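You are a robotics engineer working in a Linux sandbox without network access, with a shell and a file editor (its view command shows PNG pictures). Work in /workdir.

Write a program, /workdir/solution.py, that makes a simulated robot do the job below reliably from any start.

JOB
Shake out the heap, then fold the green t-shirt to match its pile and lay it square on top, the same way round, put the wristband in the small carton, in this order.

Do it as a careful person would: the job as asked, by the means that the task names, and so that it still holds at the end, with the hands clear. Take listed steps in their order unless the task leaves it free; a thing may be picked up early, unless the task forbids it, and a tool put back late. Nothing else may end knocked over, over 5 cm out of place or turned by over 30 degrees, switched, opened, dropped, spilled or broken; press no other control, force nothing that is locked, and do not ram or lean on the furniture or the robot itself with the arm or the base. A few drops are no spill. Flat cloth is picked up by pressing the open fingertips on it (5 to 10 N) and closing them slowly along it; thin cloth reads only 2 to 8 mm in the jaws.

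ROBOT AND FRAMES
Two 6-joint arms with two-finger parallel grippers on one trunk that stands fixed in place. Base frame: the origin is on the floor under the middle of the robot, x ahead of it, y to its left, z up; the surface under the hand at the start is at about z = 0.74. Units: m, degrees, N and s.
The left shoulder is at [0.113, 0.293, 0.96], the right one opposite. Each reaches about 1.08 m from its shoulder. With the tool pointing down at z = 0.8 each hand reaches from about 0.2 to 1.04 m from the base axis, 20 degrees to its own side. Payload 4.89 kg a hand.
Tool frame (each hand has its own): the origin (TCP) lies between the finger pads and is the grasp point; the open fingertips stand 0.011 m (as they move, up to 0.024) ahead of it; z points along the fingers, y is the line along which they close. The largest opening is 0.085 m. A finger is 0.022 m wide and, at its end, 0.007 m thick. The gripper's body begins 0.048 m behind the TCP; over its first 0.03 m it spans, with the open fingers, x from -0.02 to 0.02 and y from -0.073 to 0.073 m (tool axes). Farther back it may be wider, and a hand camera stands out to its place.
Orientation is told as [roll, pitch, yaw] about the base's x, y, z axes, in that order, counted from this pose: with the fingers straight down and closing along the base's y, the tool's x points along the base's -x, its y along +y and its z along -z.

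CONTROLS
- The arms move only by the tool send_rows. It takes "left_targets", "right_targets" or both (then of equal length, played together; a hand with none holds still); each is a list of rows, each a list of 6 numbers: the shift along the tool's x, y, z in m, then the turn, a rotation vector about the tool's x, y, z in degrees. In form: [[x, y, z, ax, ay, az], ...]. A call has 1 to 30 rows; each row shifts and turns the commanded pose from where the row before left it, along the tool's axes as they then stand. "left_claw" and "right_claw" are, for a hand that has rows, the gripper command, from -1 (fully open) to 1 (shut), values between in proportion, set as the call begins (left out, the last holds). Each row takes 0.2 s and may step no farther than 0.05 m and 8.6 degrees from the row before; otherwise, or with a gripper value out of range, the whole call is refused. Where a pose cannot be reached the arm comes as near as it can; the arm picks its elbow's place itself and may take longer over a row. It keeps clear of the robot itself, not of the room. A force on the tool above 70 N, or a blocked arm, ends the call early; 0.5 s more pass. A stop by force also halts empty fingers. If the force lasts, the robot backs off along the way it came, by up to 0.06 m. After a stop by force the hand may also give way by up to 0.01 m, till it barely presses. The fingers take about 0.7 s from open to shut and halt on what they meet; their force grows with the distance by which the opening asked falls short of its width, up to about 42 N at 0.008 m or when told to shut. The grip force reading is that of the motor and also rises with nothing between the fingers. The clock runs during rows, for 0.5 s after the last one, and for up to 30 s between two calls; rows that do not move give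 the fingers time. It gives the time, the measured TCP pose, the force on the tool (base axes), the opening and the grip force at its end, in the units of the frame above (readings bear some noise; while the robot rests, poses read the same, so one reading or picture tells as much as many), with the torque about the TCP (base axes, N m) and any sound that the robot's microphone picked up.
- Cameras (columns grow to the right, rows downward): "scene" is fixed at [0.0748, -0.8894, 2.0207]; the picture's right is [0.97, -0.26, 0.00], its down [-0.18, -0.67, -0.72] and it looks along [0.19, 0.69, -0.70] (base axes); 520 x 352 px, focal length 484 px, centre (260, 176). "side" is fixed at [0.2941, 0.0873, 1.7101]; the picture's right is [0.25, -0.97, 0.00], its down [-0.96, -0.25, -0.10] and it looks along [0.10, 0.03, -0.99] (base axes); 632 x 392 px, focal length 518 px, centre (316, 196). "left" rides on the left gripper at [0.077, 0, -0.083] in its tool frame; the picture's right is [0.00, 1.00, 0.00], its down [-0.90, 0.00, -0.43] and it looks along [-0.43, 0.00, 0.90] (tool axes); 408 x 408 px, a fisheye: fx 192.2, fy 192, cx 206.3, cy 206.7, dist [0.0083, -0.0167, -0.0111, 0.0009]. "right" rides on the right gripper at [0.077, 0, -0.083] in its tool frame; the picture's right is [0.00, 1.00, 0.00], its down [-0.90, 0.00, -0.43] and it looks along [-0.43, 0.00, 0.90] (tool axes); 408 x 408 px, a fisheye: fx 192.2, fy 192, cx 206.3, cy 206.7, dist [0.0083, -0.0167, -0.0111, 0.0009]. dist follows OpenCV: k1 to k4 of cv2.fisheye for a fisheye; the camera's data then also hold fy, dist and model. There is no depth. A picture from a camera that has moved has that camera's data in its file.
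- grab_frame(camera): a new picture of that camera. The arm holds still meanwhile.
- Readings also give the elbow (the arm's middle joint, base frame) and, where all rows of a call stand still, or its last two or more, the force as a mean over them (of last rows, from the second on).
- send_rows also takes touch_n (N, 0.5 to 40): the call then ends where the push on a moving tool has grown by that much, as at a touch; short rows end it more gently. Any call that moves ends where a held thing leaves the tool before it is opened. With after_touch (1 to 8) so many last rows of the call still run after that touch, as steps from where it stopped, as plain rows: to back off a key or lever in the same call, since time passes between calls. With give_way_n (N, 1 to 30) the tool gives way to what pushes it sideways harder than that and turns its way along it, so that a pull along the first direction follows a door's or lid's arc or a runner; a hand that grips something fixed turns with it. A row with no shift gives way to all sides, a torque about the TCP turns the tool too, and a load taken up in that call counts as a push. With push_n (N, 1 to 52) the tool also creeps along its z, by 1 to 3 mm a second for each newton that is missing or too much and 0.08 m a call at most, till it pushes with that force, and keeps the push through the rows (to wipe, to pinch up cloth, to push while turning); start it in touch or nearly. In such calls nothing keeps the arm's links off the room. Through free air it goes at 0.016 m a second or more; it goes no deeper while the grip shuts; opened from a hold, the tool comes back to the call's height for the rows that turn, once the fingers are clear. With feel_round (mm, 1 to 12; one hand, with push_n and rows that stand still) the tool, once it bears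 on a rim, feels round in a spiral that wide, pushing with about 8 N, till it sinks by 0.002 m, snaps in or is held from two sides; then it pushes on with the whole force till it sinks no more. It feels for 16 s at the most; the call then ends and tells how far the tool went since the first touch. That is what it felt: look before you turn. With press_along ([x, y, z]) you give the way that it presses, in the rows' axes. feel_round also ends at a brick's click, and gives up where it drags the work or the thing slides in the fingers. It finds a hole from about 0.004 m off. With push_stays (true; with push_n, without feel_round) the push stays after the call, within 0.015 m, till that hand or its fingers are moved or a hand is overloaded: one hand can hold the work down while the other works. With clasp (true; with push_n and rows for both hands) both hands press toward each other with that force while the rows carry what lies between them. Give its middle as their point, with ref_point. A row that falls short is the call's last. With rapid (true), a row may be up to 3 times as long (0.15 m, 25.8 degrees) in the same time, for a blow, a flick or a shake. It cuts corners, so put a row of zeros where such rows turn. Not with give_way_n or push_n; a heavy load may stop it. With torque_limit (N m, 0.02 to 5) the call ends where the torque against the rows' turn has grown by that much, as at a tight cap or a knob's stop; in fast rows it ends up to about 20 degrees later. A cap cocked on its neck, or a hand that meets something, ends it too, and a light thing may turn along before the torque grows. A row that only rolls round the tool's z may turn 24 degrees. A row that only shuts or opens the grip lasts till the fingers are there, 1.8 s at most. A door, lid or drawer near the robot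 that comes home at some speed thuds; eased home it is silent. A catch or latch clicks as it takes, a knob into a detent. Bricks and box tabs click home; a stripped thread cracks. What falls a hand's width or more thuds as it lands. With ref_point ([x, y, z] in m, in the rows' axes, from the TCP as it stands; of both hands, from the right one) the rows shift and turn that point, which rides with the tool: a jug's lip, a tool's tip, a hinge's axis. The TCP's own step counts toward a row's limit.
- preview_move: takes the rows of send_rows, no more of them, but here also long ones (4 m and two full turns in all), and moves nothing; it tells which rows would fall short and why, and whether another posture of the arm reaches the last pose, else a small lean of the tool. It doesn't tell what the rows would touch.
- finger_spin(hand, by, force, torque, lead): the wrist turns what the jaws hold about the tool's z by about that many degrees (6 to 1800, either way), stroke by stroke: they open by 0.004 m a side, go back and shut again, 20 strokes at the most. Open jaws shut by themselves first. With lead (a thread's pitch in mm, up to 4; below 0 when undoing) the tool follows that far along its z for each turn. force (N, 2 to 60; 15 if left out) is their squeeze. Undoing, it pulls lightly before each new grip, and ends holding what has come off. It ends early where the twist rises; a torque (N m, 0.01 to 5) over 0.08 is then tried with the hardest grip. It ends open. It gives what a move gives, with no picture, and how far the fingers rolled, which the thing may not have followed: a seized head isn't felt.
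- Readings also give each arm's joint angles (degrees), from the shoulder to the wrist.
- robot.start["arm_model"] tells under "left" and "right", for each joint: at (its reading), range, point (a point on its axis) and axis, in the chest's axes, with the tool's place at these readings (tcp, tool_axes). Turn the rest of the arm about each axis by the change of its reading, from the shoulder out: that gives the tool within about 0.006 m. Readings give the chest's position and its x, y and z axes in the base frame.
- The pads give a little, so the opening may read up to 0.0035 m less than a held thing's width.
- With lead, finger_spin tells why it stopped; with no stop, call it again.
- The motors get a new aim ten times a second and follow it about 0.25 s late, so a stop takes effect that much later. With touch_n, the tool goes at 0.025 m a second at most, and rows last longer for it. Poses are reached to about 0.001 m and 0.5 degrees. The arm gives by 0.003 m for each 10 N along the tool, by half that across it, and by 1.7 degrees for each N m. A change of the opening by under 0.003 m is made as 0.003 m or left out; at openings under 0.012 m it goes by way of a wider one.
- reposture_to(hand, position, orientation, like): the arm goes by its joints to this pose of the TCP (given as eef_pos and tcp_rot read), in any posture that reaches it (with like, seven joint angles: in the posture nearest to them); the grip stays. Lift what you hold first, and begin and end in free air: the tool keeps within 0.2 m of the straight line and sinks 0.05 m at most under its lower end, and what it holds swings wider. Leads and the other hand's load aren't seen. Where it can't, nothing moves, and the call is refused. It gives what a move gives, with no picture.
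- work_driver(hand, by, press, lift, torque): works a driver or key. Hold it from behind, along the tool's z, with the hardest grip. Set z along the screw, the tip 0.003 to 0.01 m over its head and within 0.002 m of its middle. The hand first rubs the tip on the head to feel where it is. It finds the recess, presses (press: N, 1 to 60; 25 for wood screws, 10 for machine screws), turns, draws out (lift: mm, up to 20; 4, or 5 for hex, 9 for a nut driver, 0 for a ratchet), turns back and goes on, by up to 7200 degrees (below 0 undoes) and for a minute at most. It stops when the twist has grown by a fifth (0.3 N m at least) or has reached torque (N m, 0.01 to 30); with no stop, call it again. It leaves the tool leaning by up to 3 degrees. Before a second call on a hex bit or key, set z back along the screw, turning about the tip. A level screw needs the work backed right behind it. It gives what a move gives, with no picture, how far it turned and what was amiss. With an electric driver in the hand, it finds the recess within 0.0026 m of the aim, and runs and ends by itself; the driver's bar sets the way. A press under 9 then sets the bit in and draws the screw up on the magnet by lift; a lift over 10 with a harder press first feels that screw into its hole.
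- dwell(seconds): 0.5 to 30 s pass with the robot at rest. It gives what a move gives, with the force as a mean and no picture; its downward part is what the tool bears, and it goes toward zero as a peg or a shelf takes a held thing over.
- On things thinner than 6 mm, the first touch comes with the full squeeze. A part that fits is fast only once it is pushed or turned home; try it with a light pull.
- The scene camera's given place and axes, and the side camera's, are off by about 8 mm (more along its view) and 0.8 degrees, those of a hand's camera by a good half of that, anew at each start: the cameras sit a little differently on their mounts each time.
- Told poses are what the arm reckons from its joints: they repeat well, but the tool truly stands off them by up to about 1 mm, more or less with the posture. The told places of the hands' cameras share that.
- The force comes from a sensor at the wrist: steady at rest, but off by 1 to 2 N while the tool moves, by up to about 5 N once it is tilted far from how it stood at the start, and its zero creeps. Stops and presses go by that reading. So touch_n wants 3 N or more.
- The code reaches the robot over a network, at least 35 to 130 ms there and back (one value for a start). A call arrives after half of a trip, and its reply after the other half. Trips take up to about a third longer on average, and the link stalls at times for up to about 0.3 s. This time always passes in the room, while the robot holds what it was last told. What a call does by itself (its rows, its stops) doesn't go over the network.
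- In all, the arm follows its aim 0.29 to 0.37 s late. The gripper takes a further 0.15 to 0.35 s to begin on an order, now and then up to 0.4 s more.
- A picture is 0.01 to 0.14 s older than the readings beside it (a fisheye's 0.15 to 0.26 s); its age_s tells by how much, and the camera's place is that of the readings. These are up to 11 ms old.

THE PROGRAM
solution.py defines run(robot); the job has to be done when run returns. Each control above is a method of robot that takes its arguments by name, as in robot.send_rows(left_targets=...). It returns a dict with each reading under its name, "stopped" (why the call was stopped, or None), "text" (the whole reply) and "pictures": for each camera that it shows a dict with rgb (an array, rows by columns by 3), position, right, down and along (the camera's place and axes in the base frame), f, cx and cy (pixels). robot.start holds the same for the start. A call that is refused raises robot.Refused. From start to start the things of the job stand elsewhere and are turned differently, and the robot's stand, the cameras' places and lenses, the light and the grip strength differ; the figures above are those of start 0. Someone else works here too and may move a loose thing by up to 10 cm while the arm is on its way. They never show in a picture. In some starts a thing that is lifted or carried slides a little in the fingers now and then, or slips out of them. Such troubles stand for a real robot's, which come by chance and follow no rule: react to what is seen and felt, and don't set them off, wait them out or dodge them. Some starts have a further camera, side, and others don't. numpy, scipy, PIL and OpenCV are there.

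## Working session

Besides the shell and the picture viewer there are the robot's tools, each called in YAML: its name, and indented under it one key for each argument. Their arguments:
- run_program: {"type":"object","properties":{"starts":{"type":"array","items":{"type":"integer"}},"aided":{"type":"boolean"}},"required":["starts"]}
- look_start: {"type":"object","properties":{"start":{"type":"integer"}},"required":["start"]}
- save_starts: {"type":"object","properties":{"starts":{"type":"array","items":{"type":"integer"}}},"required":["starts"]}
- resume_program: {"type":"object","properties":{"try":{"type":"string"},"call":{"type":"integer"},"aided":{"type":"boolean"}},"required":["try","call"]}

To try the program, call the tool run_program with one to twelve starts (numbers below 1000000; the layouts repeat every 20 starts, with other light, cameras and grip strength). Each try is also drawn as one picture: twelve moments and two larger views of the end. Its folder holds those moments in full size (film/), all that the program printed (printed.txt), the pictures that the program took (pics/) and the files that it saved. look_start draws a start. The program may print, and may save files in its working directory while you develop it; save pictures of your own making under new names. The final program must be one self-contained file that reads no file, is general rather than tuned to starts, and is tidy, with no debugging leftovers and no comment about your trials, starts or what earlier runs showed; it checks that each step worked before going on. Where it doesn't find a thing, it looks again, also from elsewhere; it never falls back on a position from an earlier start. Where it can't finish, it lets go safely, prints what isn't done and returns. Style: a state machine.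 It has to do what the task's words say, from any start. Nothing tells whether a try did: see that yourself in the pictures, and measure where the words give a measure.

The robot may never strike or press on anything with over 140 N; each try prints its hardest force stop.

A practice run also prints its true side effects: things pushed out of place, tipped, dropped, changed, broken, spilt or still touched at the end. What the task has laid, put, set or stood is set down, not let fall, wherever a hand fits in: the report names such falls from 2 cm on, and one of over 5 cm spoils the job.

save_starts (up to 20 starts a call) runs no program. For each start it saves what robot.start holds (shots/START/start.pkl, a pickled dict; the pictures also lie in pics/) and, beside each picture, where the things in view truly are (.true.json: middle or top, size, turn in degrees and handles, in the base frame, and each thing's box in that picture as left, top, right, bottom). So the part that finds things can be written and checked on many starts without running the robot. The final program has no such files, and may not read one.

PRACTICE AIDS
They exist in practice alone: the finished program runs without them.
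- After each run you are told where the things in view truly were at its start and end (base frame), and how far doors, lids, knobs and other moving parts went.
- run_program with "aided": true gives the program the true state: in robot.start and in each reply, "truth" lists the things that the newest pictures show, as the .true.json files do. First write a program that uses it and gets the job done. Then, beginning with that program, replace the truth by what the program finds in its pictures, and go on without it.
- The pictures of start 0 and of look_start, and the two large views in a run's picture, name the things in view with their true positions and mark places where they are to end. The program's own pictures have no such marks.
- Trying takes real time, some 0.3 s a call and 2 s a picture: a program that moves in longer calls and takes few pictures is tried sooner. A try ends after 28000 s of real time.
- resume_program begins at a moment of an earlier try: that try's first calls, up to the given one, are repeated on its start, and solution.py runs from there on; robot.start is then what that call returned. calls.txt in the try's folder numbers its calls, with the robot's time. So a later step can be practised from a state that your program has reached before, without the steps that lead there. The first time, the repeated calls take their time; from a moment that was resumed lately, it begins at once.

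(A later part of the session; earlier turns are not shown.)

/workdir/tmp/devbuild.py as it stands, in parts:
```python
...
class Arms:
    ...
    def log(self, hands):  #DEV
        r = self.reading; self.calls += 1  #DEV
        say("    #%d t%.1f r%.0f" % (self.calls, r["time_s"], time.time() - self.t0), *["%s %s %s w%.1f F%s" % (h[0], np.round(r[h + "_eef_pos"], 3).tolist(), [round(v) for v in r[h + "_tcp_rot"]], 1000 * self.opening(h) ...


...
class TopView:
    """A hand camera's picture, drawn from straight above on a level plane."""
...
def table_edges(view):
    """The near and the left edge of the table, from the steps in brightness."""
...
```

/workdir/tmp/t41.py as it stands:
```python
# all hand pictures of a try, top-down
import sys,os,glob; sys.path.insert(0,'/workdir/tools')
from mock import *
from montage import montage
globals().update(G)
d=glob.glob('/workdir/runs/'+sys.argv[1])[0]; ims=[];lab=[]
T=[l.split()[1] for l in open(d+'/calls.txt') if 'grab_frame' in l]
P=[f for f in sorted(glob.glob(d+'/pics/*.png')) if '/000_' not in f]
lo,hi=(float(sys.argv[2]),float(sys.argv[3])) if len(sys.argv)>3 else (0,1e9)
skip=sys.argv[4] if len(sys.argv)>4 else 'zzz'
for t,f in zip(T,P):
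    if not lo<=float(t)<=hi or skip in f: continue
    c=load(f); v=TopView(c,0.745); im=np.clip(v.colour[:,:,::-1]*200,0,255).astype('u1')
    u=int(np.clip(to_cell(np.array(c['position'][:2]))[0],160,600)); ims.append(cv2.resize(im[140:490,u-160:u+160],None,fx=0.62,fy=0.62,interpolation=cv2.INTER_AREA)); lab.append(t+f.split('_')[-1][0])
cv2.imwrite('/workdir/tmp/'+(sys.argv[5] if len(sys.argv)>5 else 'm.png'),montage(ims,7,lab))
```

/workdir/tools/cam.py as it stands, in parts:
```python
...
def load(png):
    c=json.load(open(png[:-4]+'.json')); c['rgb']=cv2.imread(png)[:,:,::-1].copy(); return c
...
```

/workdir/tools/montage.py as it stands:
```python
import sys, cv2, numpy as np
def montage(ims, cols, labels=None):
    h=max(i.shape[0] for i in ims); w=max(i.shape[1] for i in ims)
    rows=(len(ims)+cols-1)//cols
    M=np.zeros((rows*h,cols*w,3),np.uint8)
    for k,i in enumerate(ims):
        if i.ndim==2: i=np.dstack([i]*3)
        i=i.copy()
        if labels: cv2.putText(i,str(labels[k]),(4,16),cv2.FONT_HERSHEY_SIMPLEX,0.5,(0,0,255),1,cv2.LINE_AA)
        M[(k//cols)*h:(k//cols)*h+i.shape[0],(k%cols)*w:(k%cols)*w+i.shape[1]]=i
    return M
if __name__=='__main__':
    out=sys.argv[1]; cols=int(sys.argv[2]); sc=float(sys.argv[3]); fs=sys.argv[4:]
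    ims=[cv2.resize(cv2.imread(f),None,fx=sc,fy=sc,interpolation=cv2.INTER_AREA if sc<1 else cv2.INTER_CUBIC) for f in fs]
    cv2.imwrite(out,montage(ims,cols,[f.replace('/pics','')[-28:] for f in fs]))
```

View /workdir/tmp/m.png

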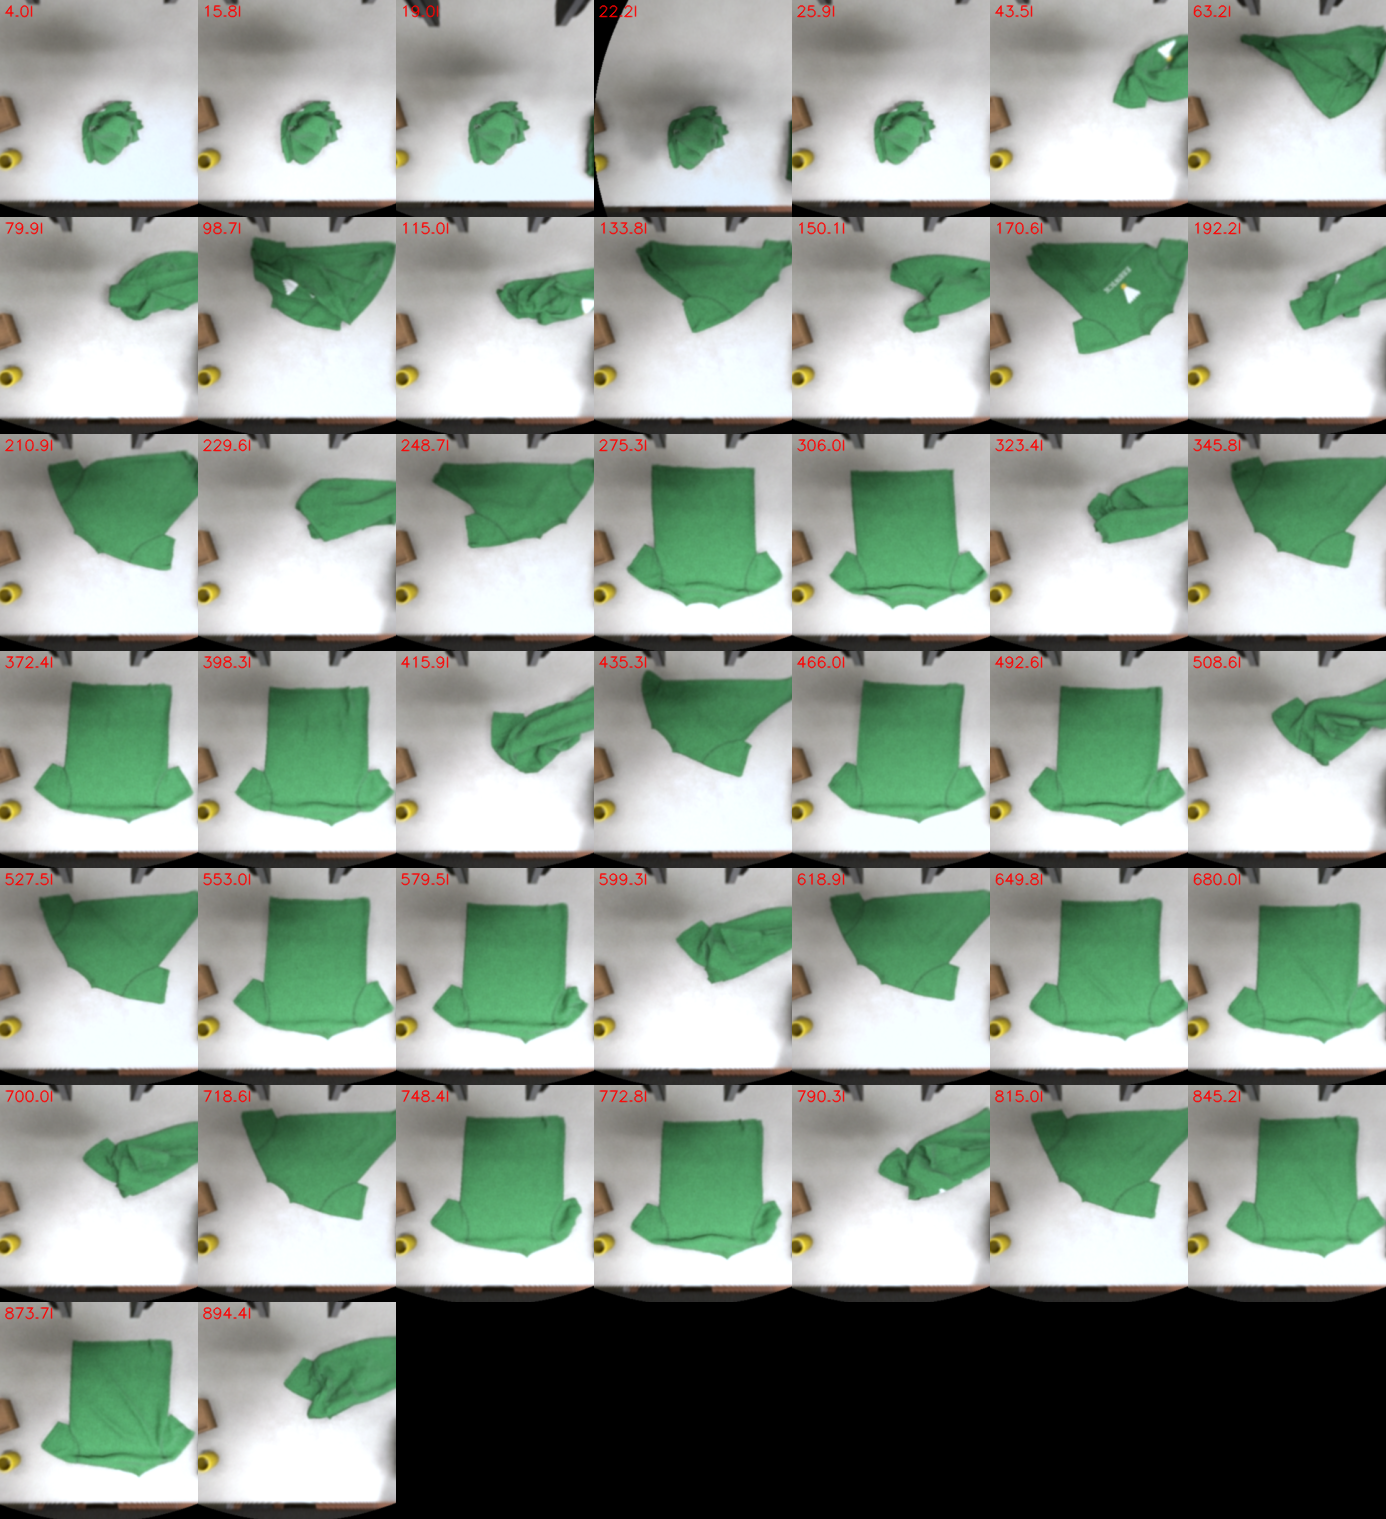

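View /workdir/tmp/m2.png

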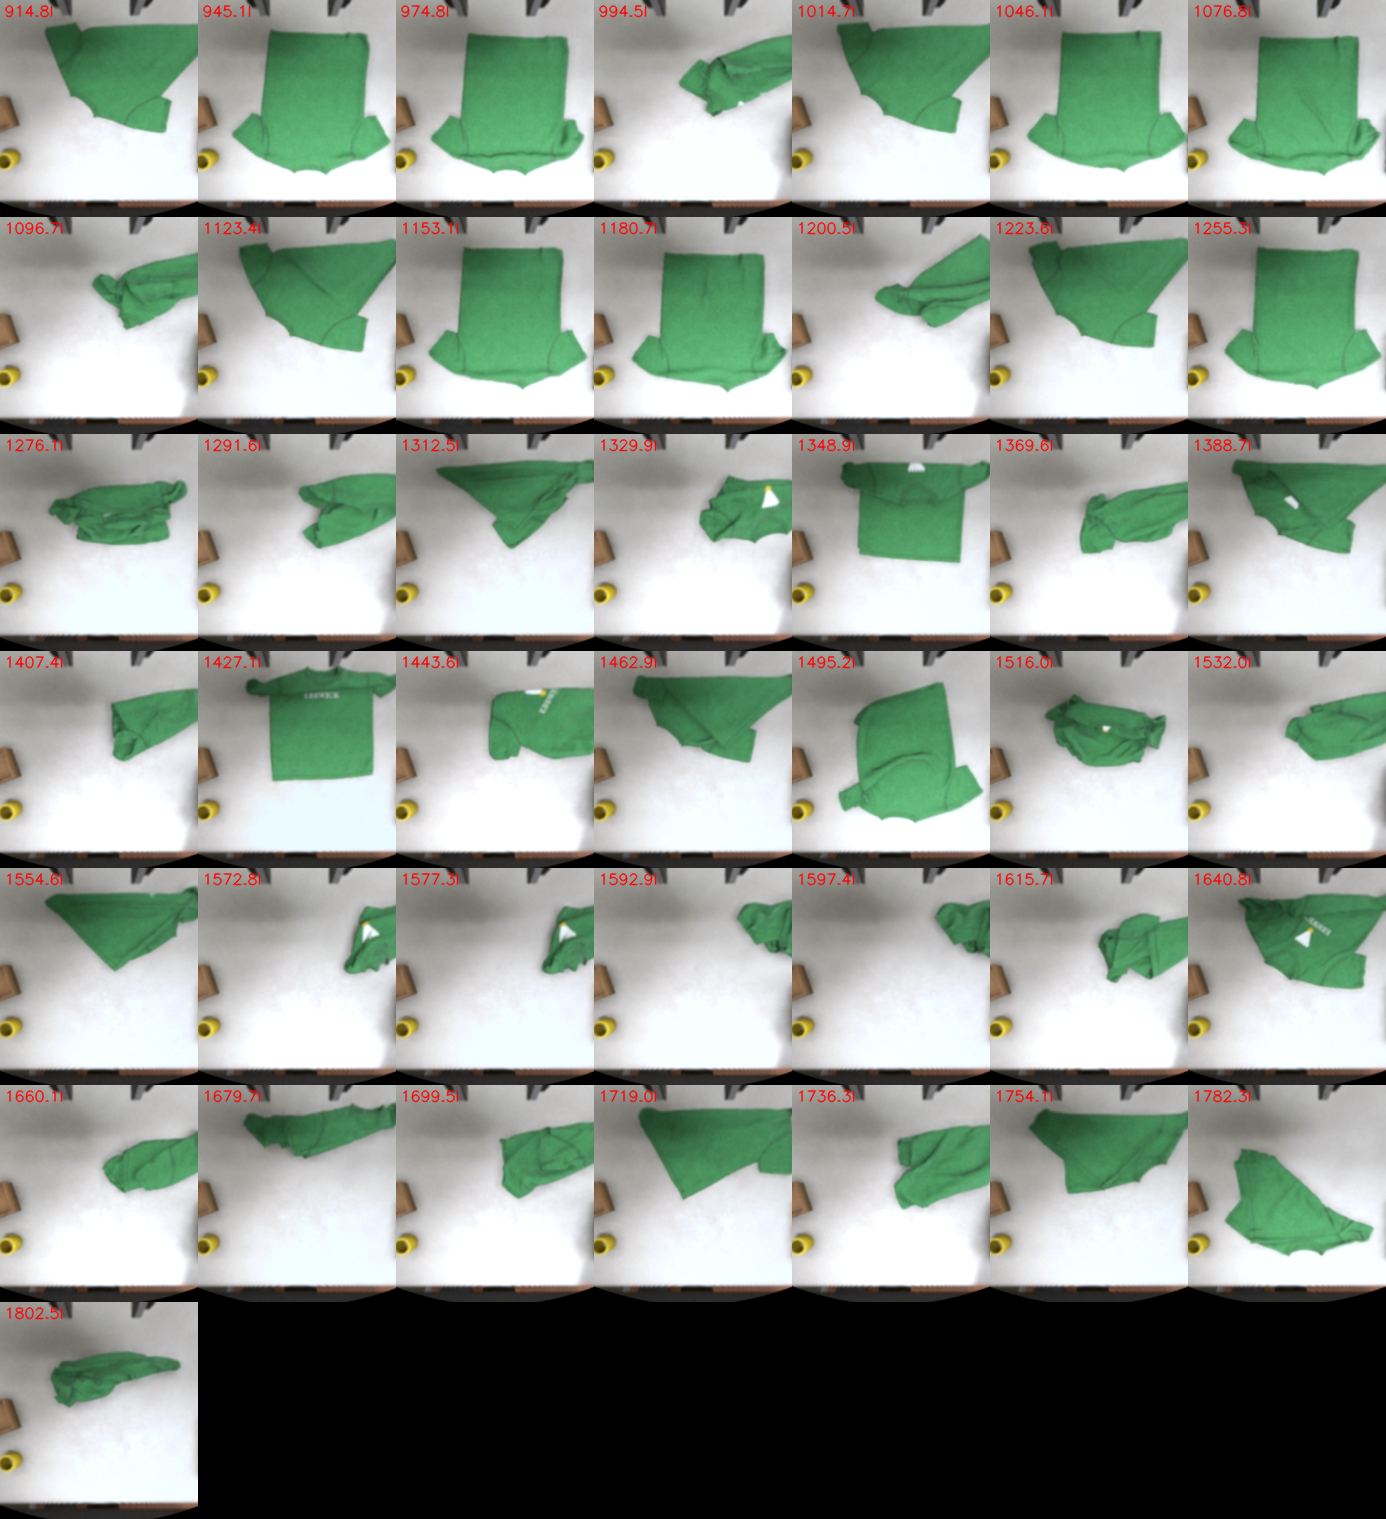

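```bash
cd /workdir; head -12 runs/036_start175/calls.txt; awk '$2>1250 && $2<1278' runs/036_start175/calls.txt | tr '\n' ';'; echo;  awk '$2>1490 && $2<1517' runs/036_start175/calls.txt | tr '\n' ';'; echo; awk '$2>1225 && $2<1256' runs/036_start175/calls.txt | tr '\n' ';'; echo; python tmp/t41.py 036_start232 150 600 zzz m.png; python tmp/t41.py 036_start237 150 600 zzz m2.png; grep -h -B3 -A3 "force on the tool" runs/03[2-4]*/log.txt | cut -c1-200 | head -60
```

```text
1 2.9 s send_rows
2 3.9 s dwell
3 4.0 s grab_frame
4 4.1 s grab_frame
5 5.5 s send_rows
6 6.5 s dwell
7 6.6 s grab_frame
8 9.1 s send_rows
9 12.2 s send_rows
10 14.7 s send_rows
11 15.8 s dwell
12 15.8 s grab_frame
581 1251.3 s send_rows;582 1254.1 s send_rows;583 1255.1 s dwell;584 1255.2 s grab_frame;585 1255.3 s grab_frame;586 1258.4 s send_rows;587 1262.3 s send_rows;588 1267.3 s send_rows;589 1270.6 s send_rows;590 1272.2 s send_rows;591 1274.9 s send_rows;592 1276.0 s dwell;593 1276.0 s grab_frame;594 1276.1 s grab_frame;595 1277.8 s send_rows;
698 1490.3 s send_rows;699 1494.0 s send_rows;700 1495.1 s dwell;701 1495.1 s grab_frame;702 1495.2 s grab_frame;703 1498.3 s send_rows;704 1501.9 s send_rows;705 1506.9 s send_rows;706 1510.2 s send_rows;707 1512.2 s send_rows;708 1514.8 s send_rows;709 1515.9 s dwell;710 1515.9 s grab_frame;711 1516.0 s grab_frame;
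573 1227.1 s send_rows;574 1232.8 s send_rows;575 1236.2 s send_rows;576 1237.1 s send_rows;577 1239.0 s send_rows;578 1239.9 s send_rows;579 1242.8 s send_rows;580 1248.7 s send_rows;581 1251.3 s send_rows;582 1254.1 s send_rows;583 1255.1 s dwell;584 1255.2 s grab_frame;585 1255.3 s grab_frame;
pile [ 0.449 -0.455] -9.6 [0.2   0.223] [([0.445, -0.455, 0.771], -8.0), ([0.455, -0.459, 0.75], -11.0)]
    #5 t4.7 r6 r [0.56, -0.279, 1.149] [0, 0, 0] w85.2 F[-1, 0, 0] 
    #8 t7.9 r9 r [0.72, -0.189, 0.793] [0, 0, 0] w0.0 F[0, 1, 0] 
    #9 t11.0 r11 r [0.72, -0.189, 0.764] [0, 0, 0] w0.0 F[0, 0, 1] stopped in row 13 (right hand): the force on the tool changed by as much as was asked; the commanded pose now lies on the row's line,
    #10 t13.4 r13 l [0.56, 0.01, 1.151] [0, 0, 0] w85.2 F[0, 0, 0] r [0.56, -0.448, 1.15] [0, 0, 0] w0.0 F[-1, 0, 0] 
room {'table': np.float64(0.73967), 'near': 0.23999999463558197, 'far': 1.039999994635582, 'left': 0.5379999876022339} middle -0.03909344143085261 left 0.2594994940281109 pile top 0.766
== assess t 13.4 calls 10
--
   truth {'centre': [0.436, -0.453, 0.797], 'top_z': 0.827, 'own_corners': [[0.51, -0.442, 0.789], [0.53, -0.489, 0.789], [0.429, -0.481, 0.805], [0.496, -0.463, 0.8]], 'lies_open': 0.27, 'neck': [0.5
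carton [0.464 0.369] [0.124 0.104] 0 [None, [0.466, 0.366, 0.765]]
    #157 t286.2 r1728 l [0.465, 0.369, 0.853] [0, 0, 0] w54.8 F[0, 0, -1] 
    #158 t290.6 r1733 l [0.465, 0.369, 0.772] [0, 0, 0] w54.8 F[1, -1, 0] stopped in row 18 (left hand): the force on the tool changed by as much as was asked; the commanded pose now lies on the row's
    #159 t292.1 r1735 l [0.465, 0.369, 0.772] [0, 0, 0] w66.8 F[0, 0, -1] 
    #160 t293.5 r1736 l [0.463, 0.368, 0.909] [0, 0, 0] w66.8 F[0, -1, -1] 
    #161 t294.9 r1737 l [0.52, 0.29, 1.099] [0, 0, 0] w84.8 F[0, -1, -1] 
--
pile [ 0.427 -0.431] 12.4 [0.204 0.226] [([0.425, -0.429, 0.771], 15.0), ([0.435, -0.417, 0.75], 12.0)]
    #5 t6.3 r7 r [0.56, -0.28, 1.15] [0, 0, 0] w85.2 F[0, 0, 0] 
    #8 t9.8 r11 r [0.714, -0.189, 0.793] [0, 0, 0] w0.0 F[0, 0, 0] 
    #9 t12.9 r13 r [0.714, -0.189, 0.764] [0, 0, 0] w0.0 F[0, 0, 0] stopped in row 12 (right hand): the force on the tool changed by as much as was asked; the commanded pose now lies on the row's line
    #10 t16.1 r17 l [0.56, 0.012, 1.151] [0, 0, 0] w85.2 F[0, 1, 1] r [0.56, -0.449, 1.148] [0, 0, 0] w0.0 F[0, 0, 0] 
room {'table': np.float64(0.73995), 'near': 0.23399999737739563, 'far': 1.0339999973773957, 'left': 0.5379999876022339} middle -0.03921609443821822 left 0.2288835867792327 pile top 0.773
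== assess t 16.1 calls 10
--
pile [ 0.403 -0.441] 0.0 [0.198 0.226] [([0.402, -0.443, 0.771], 0.0), ([0.411, -0.441, 0.75], -3.0)]
    #5 t6.4 r5 r [0.56, -0.28, 1.15] [0, 0, 0] w85.1 F[0, 0, 1] 
    #8 t9.4 r7 r [0.722, -0.2, 0.794] [0, 0, 0] w0.0 F[0, 0, 0] 
    #9 t12.5 r9 r [0.722, -0.2, 0.764] [0, 0, 0] w0.0 F[0, 0, 0] stopped in row 12 (right hand): the force on the tool changed by as much as was asked; the commanded pose now lies on the row's line, a
    #10 t15.7 r11 l [0.562, -0.0, 1.15] [0, 0, 0] w85.1 F[0, 0, 0] r [0.563, -0.461, 1.149] [0, 0, 0] w0.0 F[0, 0, 0] 
room {'table': np.float64(0.7393500000000001), 'near': 0.24199999868869781, 'far': 1.0419999986886979, 'left': 0.5440000295639038} middle -0.050251465666302134 left 0.24149708321092908 pile top 0.765
== assess t 15.7 calls 10
--
pile [ 0.368 -0.454] 5.3 [0.204 0.231] [([0.363, -0.447, 0.771], 7.0), ([0.375, -0.437, 0.75], 4.0)]
    #5 t6.4 r5 r [0.561, -0.281, 1.149] [0, 0, 0] w85.3 F[0, 0, 0] 
    #8 t9.3 r8 r [0.672, -0.204, 0.792] [0, 0, 0] w0.0 F[0, 0, 0] 
    #9 t12.5 r10 r [0.672, -0.204, 0.764] [0, 0, 0] w0.0 F[0, 0, 1] stopped in row 12 (right hand): the force on the tool changed by as much as was asked; the commanded pose now lies on the row's line
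    #10 t15.0 r11 l [0.559, -0.003, 1.149] [0, 0, 0] w85.3 F[0, 1, 0] r [0.56, -0.464, 1.15] [0, 0, 0] w0.0 F[0, 0, 0] 
room {'table': np.float64(0.7395700000000001), 'near': 0.19200000166893005, 'far': 0.9920000016689301, 'left': 0.5379999876022339} middle -0.05354041320541525 left 0.2341403289457737 pile top 0.776
== assess t 15.0 calls 10
--
== fold_side t 287.2 calls 144
   truth {'centre': [0.51, -0.085, 0.745], 'top_z': 0.768, 'own_corners': [[0.751, -0.016, 0.757], [0.759, -0.214, 0.755], [0.406, -0.31, 0.749], [0.374, -0.087, 0.745]], 'lies_open': 0.75, 'neck': [0
hands ('right', 'left')
    #145 t290.8 r1727 l [0.709, -0.212, 0.79] [0, -4, -1] w35.1 F[-1, 0, 0] r [0.408, -0.308, 0.796] [0, 0, -1] w35.1 F[0, 1, 0] stopped in row 9 (right hand): the force on the tool passed its limit a
time_s: 290.8
left_eef_pos: [0.7086, -0.2125, 0.7902]
left_tcp_rot: [0.4, -4.5, -1.2]
--
chest position: [-0.0005, 0.0001, 0.9602]
chest axes: [[1.0, 0.0, 0.0005], [0.0, 1.0, -0.0002], [-0.0005, 0.0002, 1.0]]
stops so far: 1, the hardest at 70 N
stopped in row 9 (right hand): the force on the tool passed its limit at 70 N (the readings are from after the stop); the commanded pose is now the measured one
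SETBACK stopped in row 9 (right hand): the force on the tool passed its limit at 70 N (the readings are from after the stop); the commanded pose is now the measured one
    #146 t293.7 r1730 l [0.56, -0.005, 1.149] [0, 0, 0] w35.1 F[0, 0, 0] r [0.559, -0.468, 1.15] [0, 0, 0] w35.1 F[0, 0, 0] 
== assess t 293.7 calls 146
pile [ 0.368 -0.455] 4.8 [0.205 0.229] [([0.365, -0.449, 0.771], 7.0), ([0.375, -0.437, 0.75], 4.0)]
--
   truth {'centre': [0.353, -0.459, 0.795], 'top_z': 0.82, 'own_corners': [[0.44, -0.421, 0.797], [0.453, -0.496, 0.786], [0.408, -0.421, 0.791], [0.408, -0.463, 0.795]], 'lies_open': 0.28, 'neck': [0
carton [0.47  0.364] [0.121 0.1  ] -21 [None, [0.472, 0.359, 0.765]]
    #252 t491.2 r2772 l [0.469, 0.364, 0.853] [2, 4, -20] w55.6 F[-1, 0, 0] 
```

View /workdir/tmp/m.png

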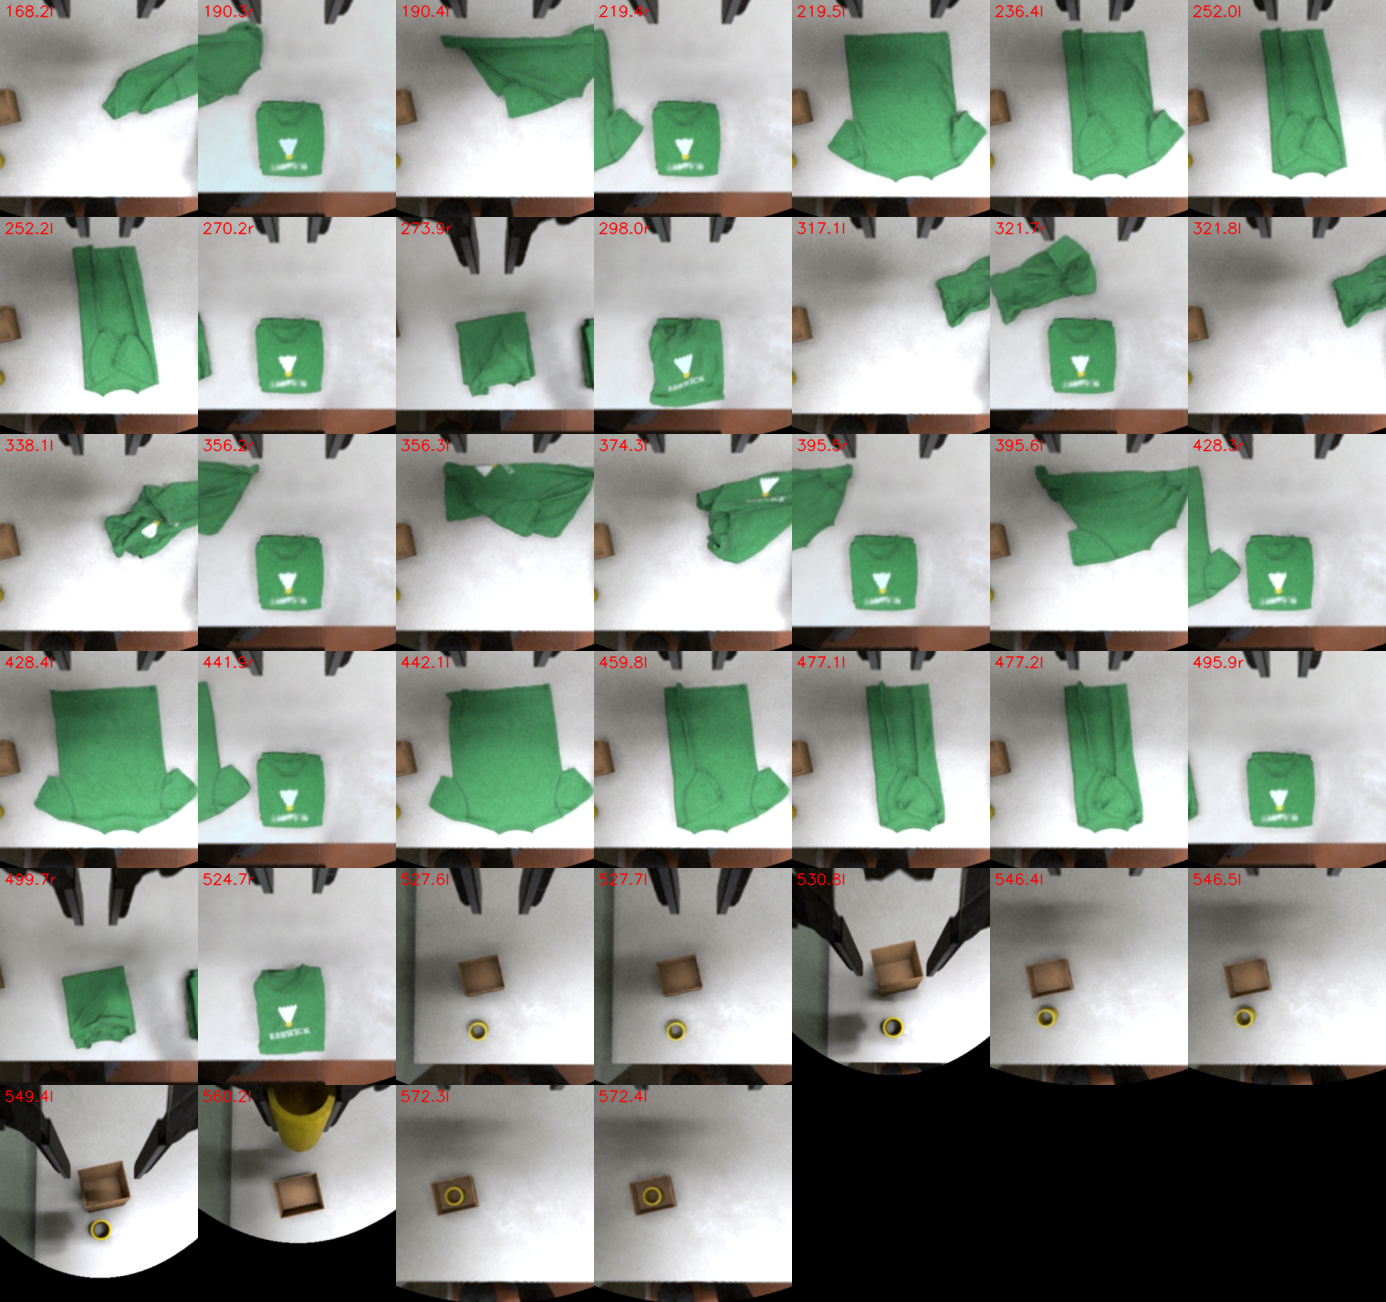

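View /workdir/tmp/m2.png

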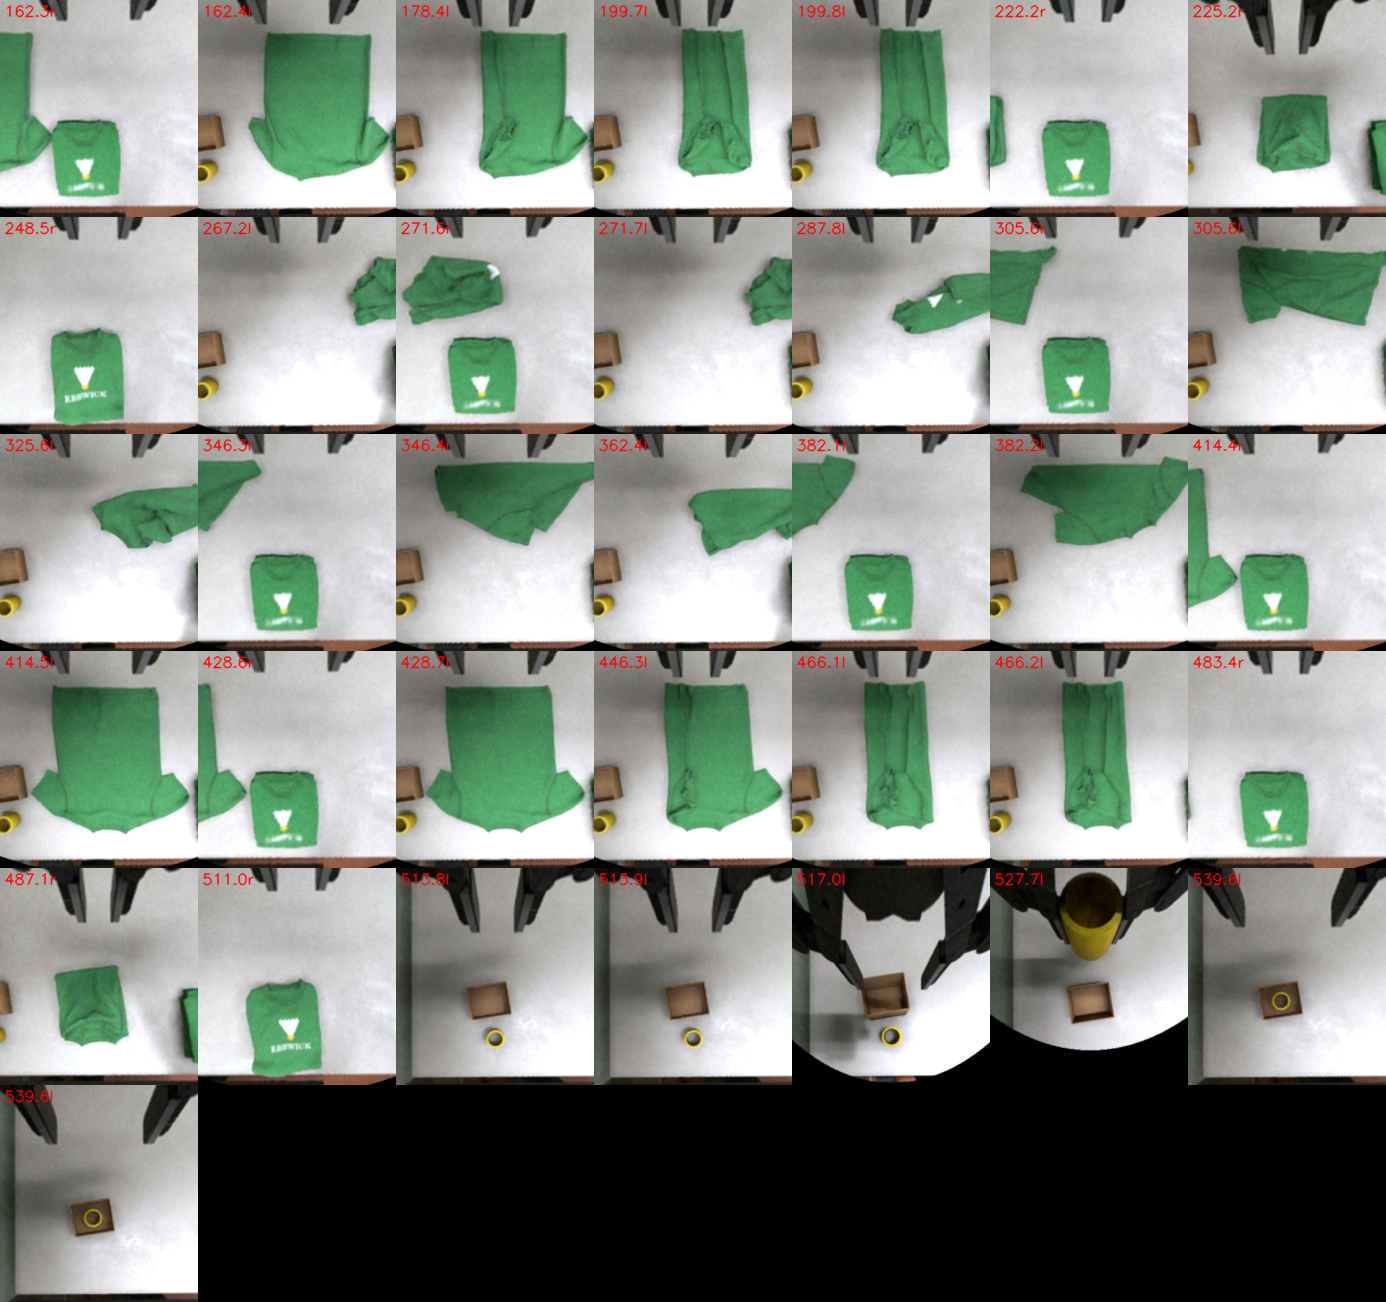

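```bash
cd /workdir; python - <<'E'
import json,glob,numpy as np
for r in ('036_start175','036_start177','036_start232','036_start237','035_start170'):
    d='/workdir/runs/'+r; print(r)
    T=[l.split()[1] for l in open(d+'/calls.txt') if 'grab_frame' in l]
    P=[f for f in sorted(glob.glob(d+'/pics/*.json')) if '/000_' not in f]
    last={'left':-99,'right':-99}
    for t,f in zip(T,P):
        c=json.load(open(f)); h=f.split('_')[-1][:-5]
        if float(t)-last[h]>(150 if r[-3:] in('175','177') else 80) and c['position'][2]>1.21 and float(t)>25:
            last[h]=float(t); print('  ',t,h,c['position'],np.round(c['along'],4),np.round(c['right'],4))
E
```

```text
036_start175
   63.1 right [0.4838, -0.4468, 1.2329] [ 0.4316  0.0016 -0.9021] [-1.8e-03  1.0e+00  9.0e-04]
   63.2 left [0.4891, 0.0137, 1.2212] [ 0.431  -0.0011 -0.9024] [2.9e-03 1.0e+00 1.0e-04]
   229.6 left [0.4905, 0.0117, 1.2188] [ 0.4337  0.001  -0.9011] [0.0026 1.     0.0024]
   248.6 right [0.4873, -0.4489, 1.2354] [ 0.4295  0.0036 -0.9031] [5.0e-04 1.0e+00 4.2e-03]
   398.3 left [0.491, 0.0095, 1.2179] [ 4.320e-01 -7.000e-04 -9.018e-01] [2.2e-03 1.0e+00 4.0e-04]
   435.2 right [0.4888, -0.4506, 1.2343] [ 0.427   0.006  -0.9043] [-0.0034  1.      0.005 ]
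   553.0 left [0.4929, 0.0081, 1.2177] [ 4.269e-01  7.000e-04 -9.043e-01] [0.e+00 1.e+00 7.e-04]
   618.8 right [0.4902, -0.452, 1.2338] [ 0.4269  0.0076 -0.9043] [-0.0076  1.      0.0048]
   718.6 left [0.4948, 0.0077, 1.2168] [ 0.4267  0.0032 -0.9044] [0.0034 1.     0.0052]
   772.7 right [0.4922, -0.4525, 1.2341] [ 0.4229  0.003  -0.9061] [-0.0092  1.     -0.001 ]
   873.7 left [0.4954, 0.0071, 1.2169] [ 0.4244  0.005  -0.9055] [0.0012 1.     0.0061]
   945.0 right [0.4936, -0.4512, 1.2343] [ 0.4257  0.0011 -0.9049] [-0.0059  1.     -0.0016]
   1046.1 left [0.4964, 0.0055, 1.2158] [ 0.4203  0.0098 -0.9073] [-0.0028  0.9999  0.0095]
   1123.3 right [0.4954, -0.4506, 1.235] [ 0.4228  0.0051 -0.9062] [-0.0085  1.      0.0016]
   1200.5 left [0.4964, 0.0071, 1.2147] [ 0.4203  0.0054 -0.9074] [9.0e-04 1.0e+00 6.5e-03]
   1276.0 right [0.4825, -0.4469, 1.2319] [ 0.4331  0.0015 -0.9014] [6.e-04 1.e+00 2.e-03]
   1369.6 left [0.4898, 0.0123, 1.2193] [ 4.305e-01 -8.000e-04 -9.026e-01] [-0.0015  1.     -0.0016]
   1427.0 right [0.4844, -0.4462, 1.2333] [ 0.4317  0.0027 -0.902 ] [-0.0016  1.      0.0022]
   1532.0 left [0.4899, 0.0123, 1.2194] [ 0.4285  0.0023 -0.9035] [-0.0031  1.      0.001 ]
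   1577.2 right [0.485, -0.447, 1.2337] [ 0.4317  0.0023 -0.902 ] [-0.0019  1.      0.0016]
   1699.5 left [0.4932, 0.0111, 1.2178] [ 0.428   0.002  -0.9038] [-4.2e-03  1.0e+00  2.0e-04]
   1754.0 right [0.4871, -0.4492, 1.2355] [ 0.4278  0.0032 -0.9039] [-0.0031  1.      0.0021]
036_start177
   61.7 right [0.4836, -0.4655, 1.2347] [ 0.4269  0.0039 -0.9043] [-0.005   1.      0.0019]
   61.7 left [0.4821, -0.0038, 1.2312] [ 0.432  -0.0014 -0.9019] [ 1.7e-03  1.0e+00 -8.0e-04]
   211.8 right [0.4818, -0.4633, 1.2346] [ 0.4275 -0.0025 -0.904 ] [ 0.0021  1.     -0.0017]
   211.9 left [0.4826, -0.005, 1.2299] [ 4.277e-01  6.000e-04 -9.039e-01] [-0.0013  1.      0.    ]
   377.0 right [0.4819, -0.4614, 1.2355] [ 0.4259  0.0023 -0.9048] [-3.9e-03  1.0e+00  8.0e-04]
   377.1 left [0.4836, -0.0049, 1.2284] [ 0.4291 -0.0051 -0.9033] [ 0.003   1.     -0.0044]
   538.3 left [0.4825, -0.0052, 1.2265] [ 0.4296 -0.0018 -0.903 ] [-0.0021  1.     -0.003 ]
   562.1 right [0.4807, -0.4606, 1.237] [ 4.266e-01 -3.000e-04 -9.045e-01] [-0.0029  1.     -0.0017]
   708.9 left [0.4836, -0.0051, 1.2251] [ 0.432   0.0021 -0.9018] [0.003  1.     0.0038]
   746.3 right [0.4786, -0.462, 1.2383] [ 0.4232  0.0039 -0.906 ] [-0.0032  1.      0.0027]
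   882.4 left [0.4834, -0.0047, 1.2291] [ 0.4283  0.0014 -0.9036] [-2.0e-04  1.0e+00  1.5e-03]
   919.1 right [0.4827, -0.4644, 1.2347] [ 0.4268 -0.0061 -0.9043] [-1.0e-04  1.0e+00 -6.9e-03]
   1043.8 left [0.484, -0.004, 1.226] [ 4.283e-01  8.000e-04 -9.036e-01] [-2.7e-03  1.0e+00 -4.0e-04]
   1088.5 right [0.481, -0.4638, 1.235] [ 0.4288 -0.0038 -0.9033] [-0.0038  1.     -0.0061]
   1204.9 left [0.4844, -0.0024, 1.2271] [ 0.427   0.0011 -0.9042] [0.0059 1.     0.0041]
   1251.3 right [0.4807, -0.4646, 1.2367] [ 0.4262 -0.0016 -0.9047] [ 5.0e-04  1.0e+00 -1.4e-03]
036_start232
   25.2 right [0.4839, -0.4598, 1.2338] [ 0.4331 -0.0017 -0.9014] [-0.      1.     -0.0019]
   25.3 left [0.4836, -0.0011, 1.232] [ 0.4251 -0.0017 -0.9052] [ 0.0015  1.     -0.0012]
   114.9 right [0.4821, -0.4608, 1.2327] [ 0.4338  0.0022 -0.901 ] [0.0044 1.     0.0046]
   115.0 left [0.4821, -0.0006, 1.2307] [ 0.4243 -0.0033 -0.9055] [-0.      1.     -0.0037]
   219.4 right [0.4811, -0.4609, 1.2329] [ 4.352e-01  3.000e-04 -9.004e-01] [1.2e-03 1.0e+00 9.0e-04]
   219.5 left [0.4795, -0.0001, 1.2292] [ 0.4296 -0.0041 -0.903 ] [ 3.0e-04  1.0e+00 -4.4e-03]
   317.1 left [0.4802, -0.0026, 1.2295] [ 0.4232 -0.0015 -0.9061] [ 2.7e-03  1.0e+00 -4.0e-04]
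   321.7 right [0.4808, -0.4617, 1.2332] [ 0.4357  0.     -0.9001] [1.4e-03 1.0e+00 8.0e-04]
   428.3 right [0.48, -0.4633, 1.2334] [ 4.323e-01  9.000e-04 -9.017e-01] [-1.7e-03  1.0e+00  2.0e-04]
   428.4 left [0.4797, -0.0024, 1.2284] [ 4.234e-01 -5.000e-04 -9.059e-01] [-4.e-04  1.e+00 -7.e-04]
   524.7 right [0.4831, -0.4603, 1.2329] [ 0.4323  0.0046 -0.9018] [-0.0032  1.      0.0035]
   546.4 left [0.5065, 0.2004, 1.2317] [ 0.4344 -0.0035 -0.9007] [ 0.0036  1.     -0.0022]
036_start237
   27.2 right [0.484, -0.4673, 1.2328] [ 0.4278  0.0057 -0.9039] [-0.0057  1.      0.0036]
   27.3 left [0.4822, -0.0077, 1.2308] [ 0.4303 -0.0025 -0.9027] [ 9.0e-04  1.0e+00 -2.3e-03]
   130.5 right [0.4857, -0.4687, 1.2333] [ 0.4305  0.0013 -0.9026] [-0.0032  1.      0.    ]
   130.6 left [0.4839, -0.0095, 1.23] [ 0.433  -0.0022 -0.9014] [-4.0e-04  1.0e+00 -2.7e-03]
   222.2 right [0.4849, -0.469, 1.2328] [ 0.4332  0.0026 -0.9013] [-0.0037  1.      0.0011]
   267.2 left [0.485, -0.0093, 1.2292] [ 4.288e-01 -1.000e-04 -9.034e-01] [-6.e-04  1.e+00 -4.e-04]
   305.6 right [0.4862, -0.4685, 1.2335] [ 0.4273  0.0026 -0.9042] [-0.0015  1.      0.0022]
   362.4 left [0.4864, -0.0093, 1.228] [ 4.305e-01  2.000e-04 -9.025e-01] [-1.e-03  1.e+00 -2.e-04]
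   414.4 right [0.4868, -0.4686, 1.2346] [ 4.304e-01  4.000e-04 -9.027e-01] [-0.0034  1.     -0.0011]
   446.3 left [0.4819, -0.0059, 1.2305] [ 0.4334 -0.0077 -0.9012] [ 0.0046  1.     -0.0064]
   511.0 right [0.4832, -0.4681, 1.2323] [ 4.313e-01 -8.000e-04 -9.023e-01] [-0.0023  1.     -0.002 ]
035_start170
   26.0 right [0.4925, -0.466, 1.2342] [ 4.271e-01 -7.000e-04 -9.043e-01] [2.4e-03 1.0e+00 3.0e-04]
   26.2 left [0.4922, -0.0053, 1.23] [ 0.4278 -0.0062 -0.9038] [-0.0016  1.     -0.0076]
   107.8 left [0.4943, -0.0027, 1.2279] [ 0.426  -0.0043 -0.9047] [ 0.003   1.     -0.0033]
   127.2 right [0.4918, -0.462, 1.235] [ 4.293e-01 -4.000e-04 -9.031e-01] [-1.e-04  1.e+00 -6.e-04]
   204.9 left [0.4943, -0.0034, 1.2274] [ 0.4307 -0.0042 -0.9025] [ 0.0043  1.     -0.0025]
   224.6 right [0.4916, -0.4634, 1.2357] [ 0.4275  0.0014 -0.904 ] [-2.3e-03  1.0e+00  4.0e-04]
   302.8 left [0.4947, -0.0025, 1.2276] [ 0.4231 -0.0037 -0.9061] [ 0.003   1.     -0.0027]
   323.0 right [0.4919, -0.4622, 1.236] [ 0.4234  0.0011 -0.906 ] [-2.2e-03  1.0e+00  3.0e-04]
   398.2 left [0.4944, -0.0021, 1.2276] [ 0.428  -0.0029 -0.9038] [ 0.0031  1.     -0.0018]
   435.1 right [0.4912, -0.4604, 1.2347] [ 0.4266 -0.003  -0.9044] [-0.0019  1.     -0.0043]
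```

```bash
cd /workdir; mkdir -p tmp/skip; sed -i 's/^    R=sorted(glob.glob(d+.\/pics\/\*_right.png.));/    if "Not done" in open(d+"\/printed.txt").read(): continue\n&/' tmp/t40.py; python tmp/t40.py 036; python - <<'E'
import glob,re
for d in sorted(glob.glob('/workdir/runs/03[34]_*')):
    L=open(d+'/log.txt').read().split('\n'); st=[]; sp=None; out=[]
    for l in L:
        if l.startswith('=='): st.append(l.split()[1]); t=l.split()[3]
        if l.startswith('span'): sp=l.split()[1:]; second=len(st)>2 and st[-3]=='spread'
        if l.startswith('flat?') and sp:
            m=re.match(r'flat\? (\S+) \[(.*?)\] (\S+) \[(.*?)\]',l); out.append(f"{'2nd' if second else '1st'} t{float(t):.0f} {float(sp[0])-float(sp[1]):+.3f} {sp[1]} len{m[3]} sl{min(map(float,m[4].split()))}"); sp=None
    print(d[-12:],' | '.join(out))
E
python - <<'E'
import sys,glob; sys.path.insert(0,'/workdir/tools')
from mock import *
globals().update(G)
for r in ('036_start175','036_start177','036_start237','035_start165'):
    f=[f for f in sorted(glob.glob(f'/workdir/runs/{r}/pics/*left.png')) if '/000_' not in f][0]
    print(r,table_edges(TopView(load(f),0.743)))
E
```

```text
036_start172 usual [ -2.  -4. -11.  -4.] farthest [  7.   9. -10.   1.] size [202. 237.] print [ -0. -32.] creases 0
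036_start173 usual [-2. -2.  2.  2.] farthest [2. 8. 3. 7.] size [214. 244.] print [  8. -33.] creases 0
036_start174 usual [ 2.  1. -9.  9.] farthest [ 8. 11. -7. 14.] size [208. 253.] print [ 11. -28.] creases 0
036_start176 usual [-10.  -1. -10.  -3.] farthest [-1.  6. -3.  1.] size [195. 240.] print [  2. -25.] creases 0
036_start178 usual [ -9.  -3. -13.  -4.] farthest [-6.  1. -8.  2.] size [194. 237.] print [  5. -28.] creases 0
036_start179 usual [-1. -3. -5. -9.] farthest [ 7.  7. -1. -4.] size [210. 232.] print [ -4. -24.] creases 0
036_start232 usual [-14. -12.  -9.  -1.] farthest [-4.  1. -7.  1.] size [192. 231.] print [  7. -40.] creases 0
036_start237 usual [-11.   2.  -7.  -3.] farthest [-2. 12. -4.  5.] size [197. 243.] print [-14. -20.] creases 0
036_start253 usual [ -6.  -4. -10.  -4.] farthest [ 3.  5. -9.  2.] size [199. 236.] print [ -0. -26.] creases 0
036_start279 usual [-12. -12. -12.  -0.] farthest [ -5.  -2. -11.   1.] size [191. 232.] print [ -2. -31.] creases 0
033_start120 1st t112 +0.035 0.288 len-0.005 sl1.18
033_start122 1st t118 +0.050 0.309 len-0.02 sl0.31 | 2nd t149 +0.050 0.273 len-0.017 sl0.41 | 1st t216 +0.035 0.293 len-0.013 sl1.05
033_start123 1st t255 +0.035 0.301 len-0.003 sl0.74 | 2nd t284 +0.035 0.293 len-0.004 sl0.65
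033_start125 1st t78 +0.035 0.295 len0.012 sl0.73
033_start127 1st t142 +0.035 0.296 len-0.007 sl1.09
033_start129 1st t150 +0.035 0.288 len0.011 sl1.49
033_start132 1st t122 +0.035 0.292 len0.01 sl0.85
033_start133 1st t116 +0.050 0.289 len0.02 sl1.35
033_start135 1st t116 +0.020 0.295 len0.008 sl0.61
033_start137 1st t181 +0.035 0.298 len0.006 sl1.22 | 1st t390 +0.035 0.295 len0.004 sl1.06
033_start138 1st t123 +0.050 0.293 len-0.025 sl0.39 | 2nd t149 +0.035 0.297 len-0.018 sl0.64 | 1st t212 +0.035 0.292 len0.014 sl0.83
033_start139 1st t142 +0.035 0.292 len0.005 sl0.83
034_start140 1st t124 +0.035 0.29 len0.001 sl1.22
034_start141 1st t86 +0.050 0.297 len0.007 sl1.22
034_start144 1st t122 +0.035 0.29 len0.005 sl1.27
034_start146 1st t257 +0.035 0.297 len0.008 sl0.93
034_start148 1st t129 +0.035 0.289 len0.009 sl1.29
034_start150 1st t131 +0.035 0.291 len-0.001 sl0.7
034_start151 1st t196 +0.050 0.29 len0.008 sl0.43 | 2nd t224 +0.035 0.289 len0.006 sl0.41 | 1st t289 +0.035 0.293 len-0.003 sl1.07
034_start152 1st t130 +0.035 0.295 len-0.015 sl1.19 | 2nd t162 +0.035 0.302 len-0.016 sl1.18 | 1st t228 +0.035 0.289 len-0.018 sl0.0 | 2nd t256 +0.035 0.303 len-0.017 sl0.03 | 1st t325 +0.035 0.293 len-0.018 sl0.97 | 2nd t355 +0.035 0.3 len-0.019 sl1.21 | 1st t423 +0.035 0.291 len-0.006 sl0.96
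034_start153 1st t90 +0.050 0.296 len-0.003 sl0.98
034_start154 1st t139 +0.080 0.319 len-0.036 sl0.64 | 2nd t164 +0.020 0.301 len-0.026 sl0.69 | 1st t226 +0.035 0.29 len-0.003 sl0.76
034_start156 1st t120 +0.035 0.29 len-0.01 sl0.44 | 2nd t146 +0.035 0.294 len0.009 sl1.22
034_start157 1st t309 +0.035 0.289 len-0.0 sl0.46 | 2nd t335 +0.035 0.298 len0.003 sl0.76
036_start175 (0.20999999344348907, 0.5220000147819519)
036_start177 (0.17800000309944153, 0.550000011920929)
036_start237 (0.1860000044107437, 0.5440000295639038)
035_start165 (0.18799999356269836, 0.5419999957084656)
```

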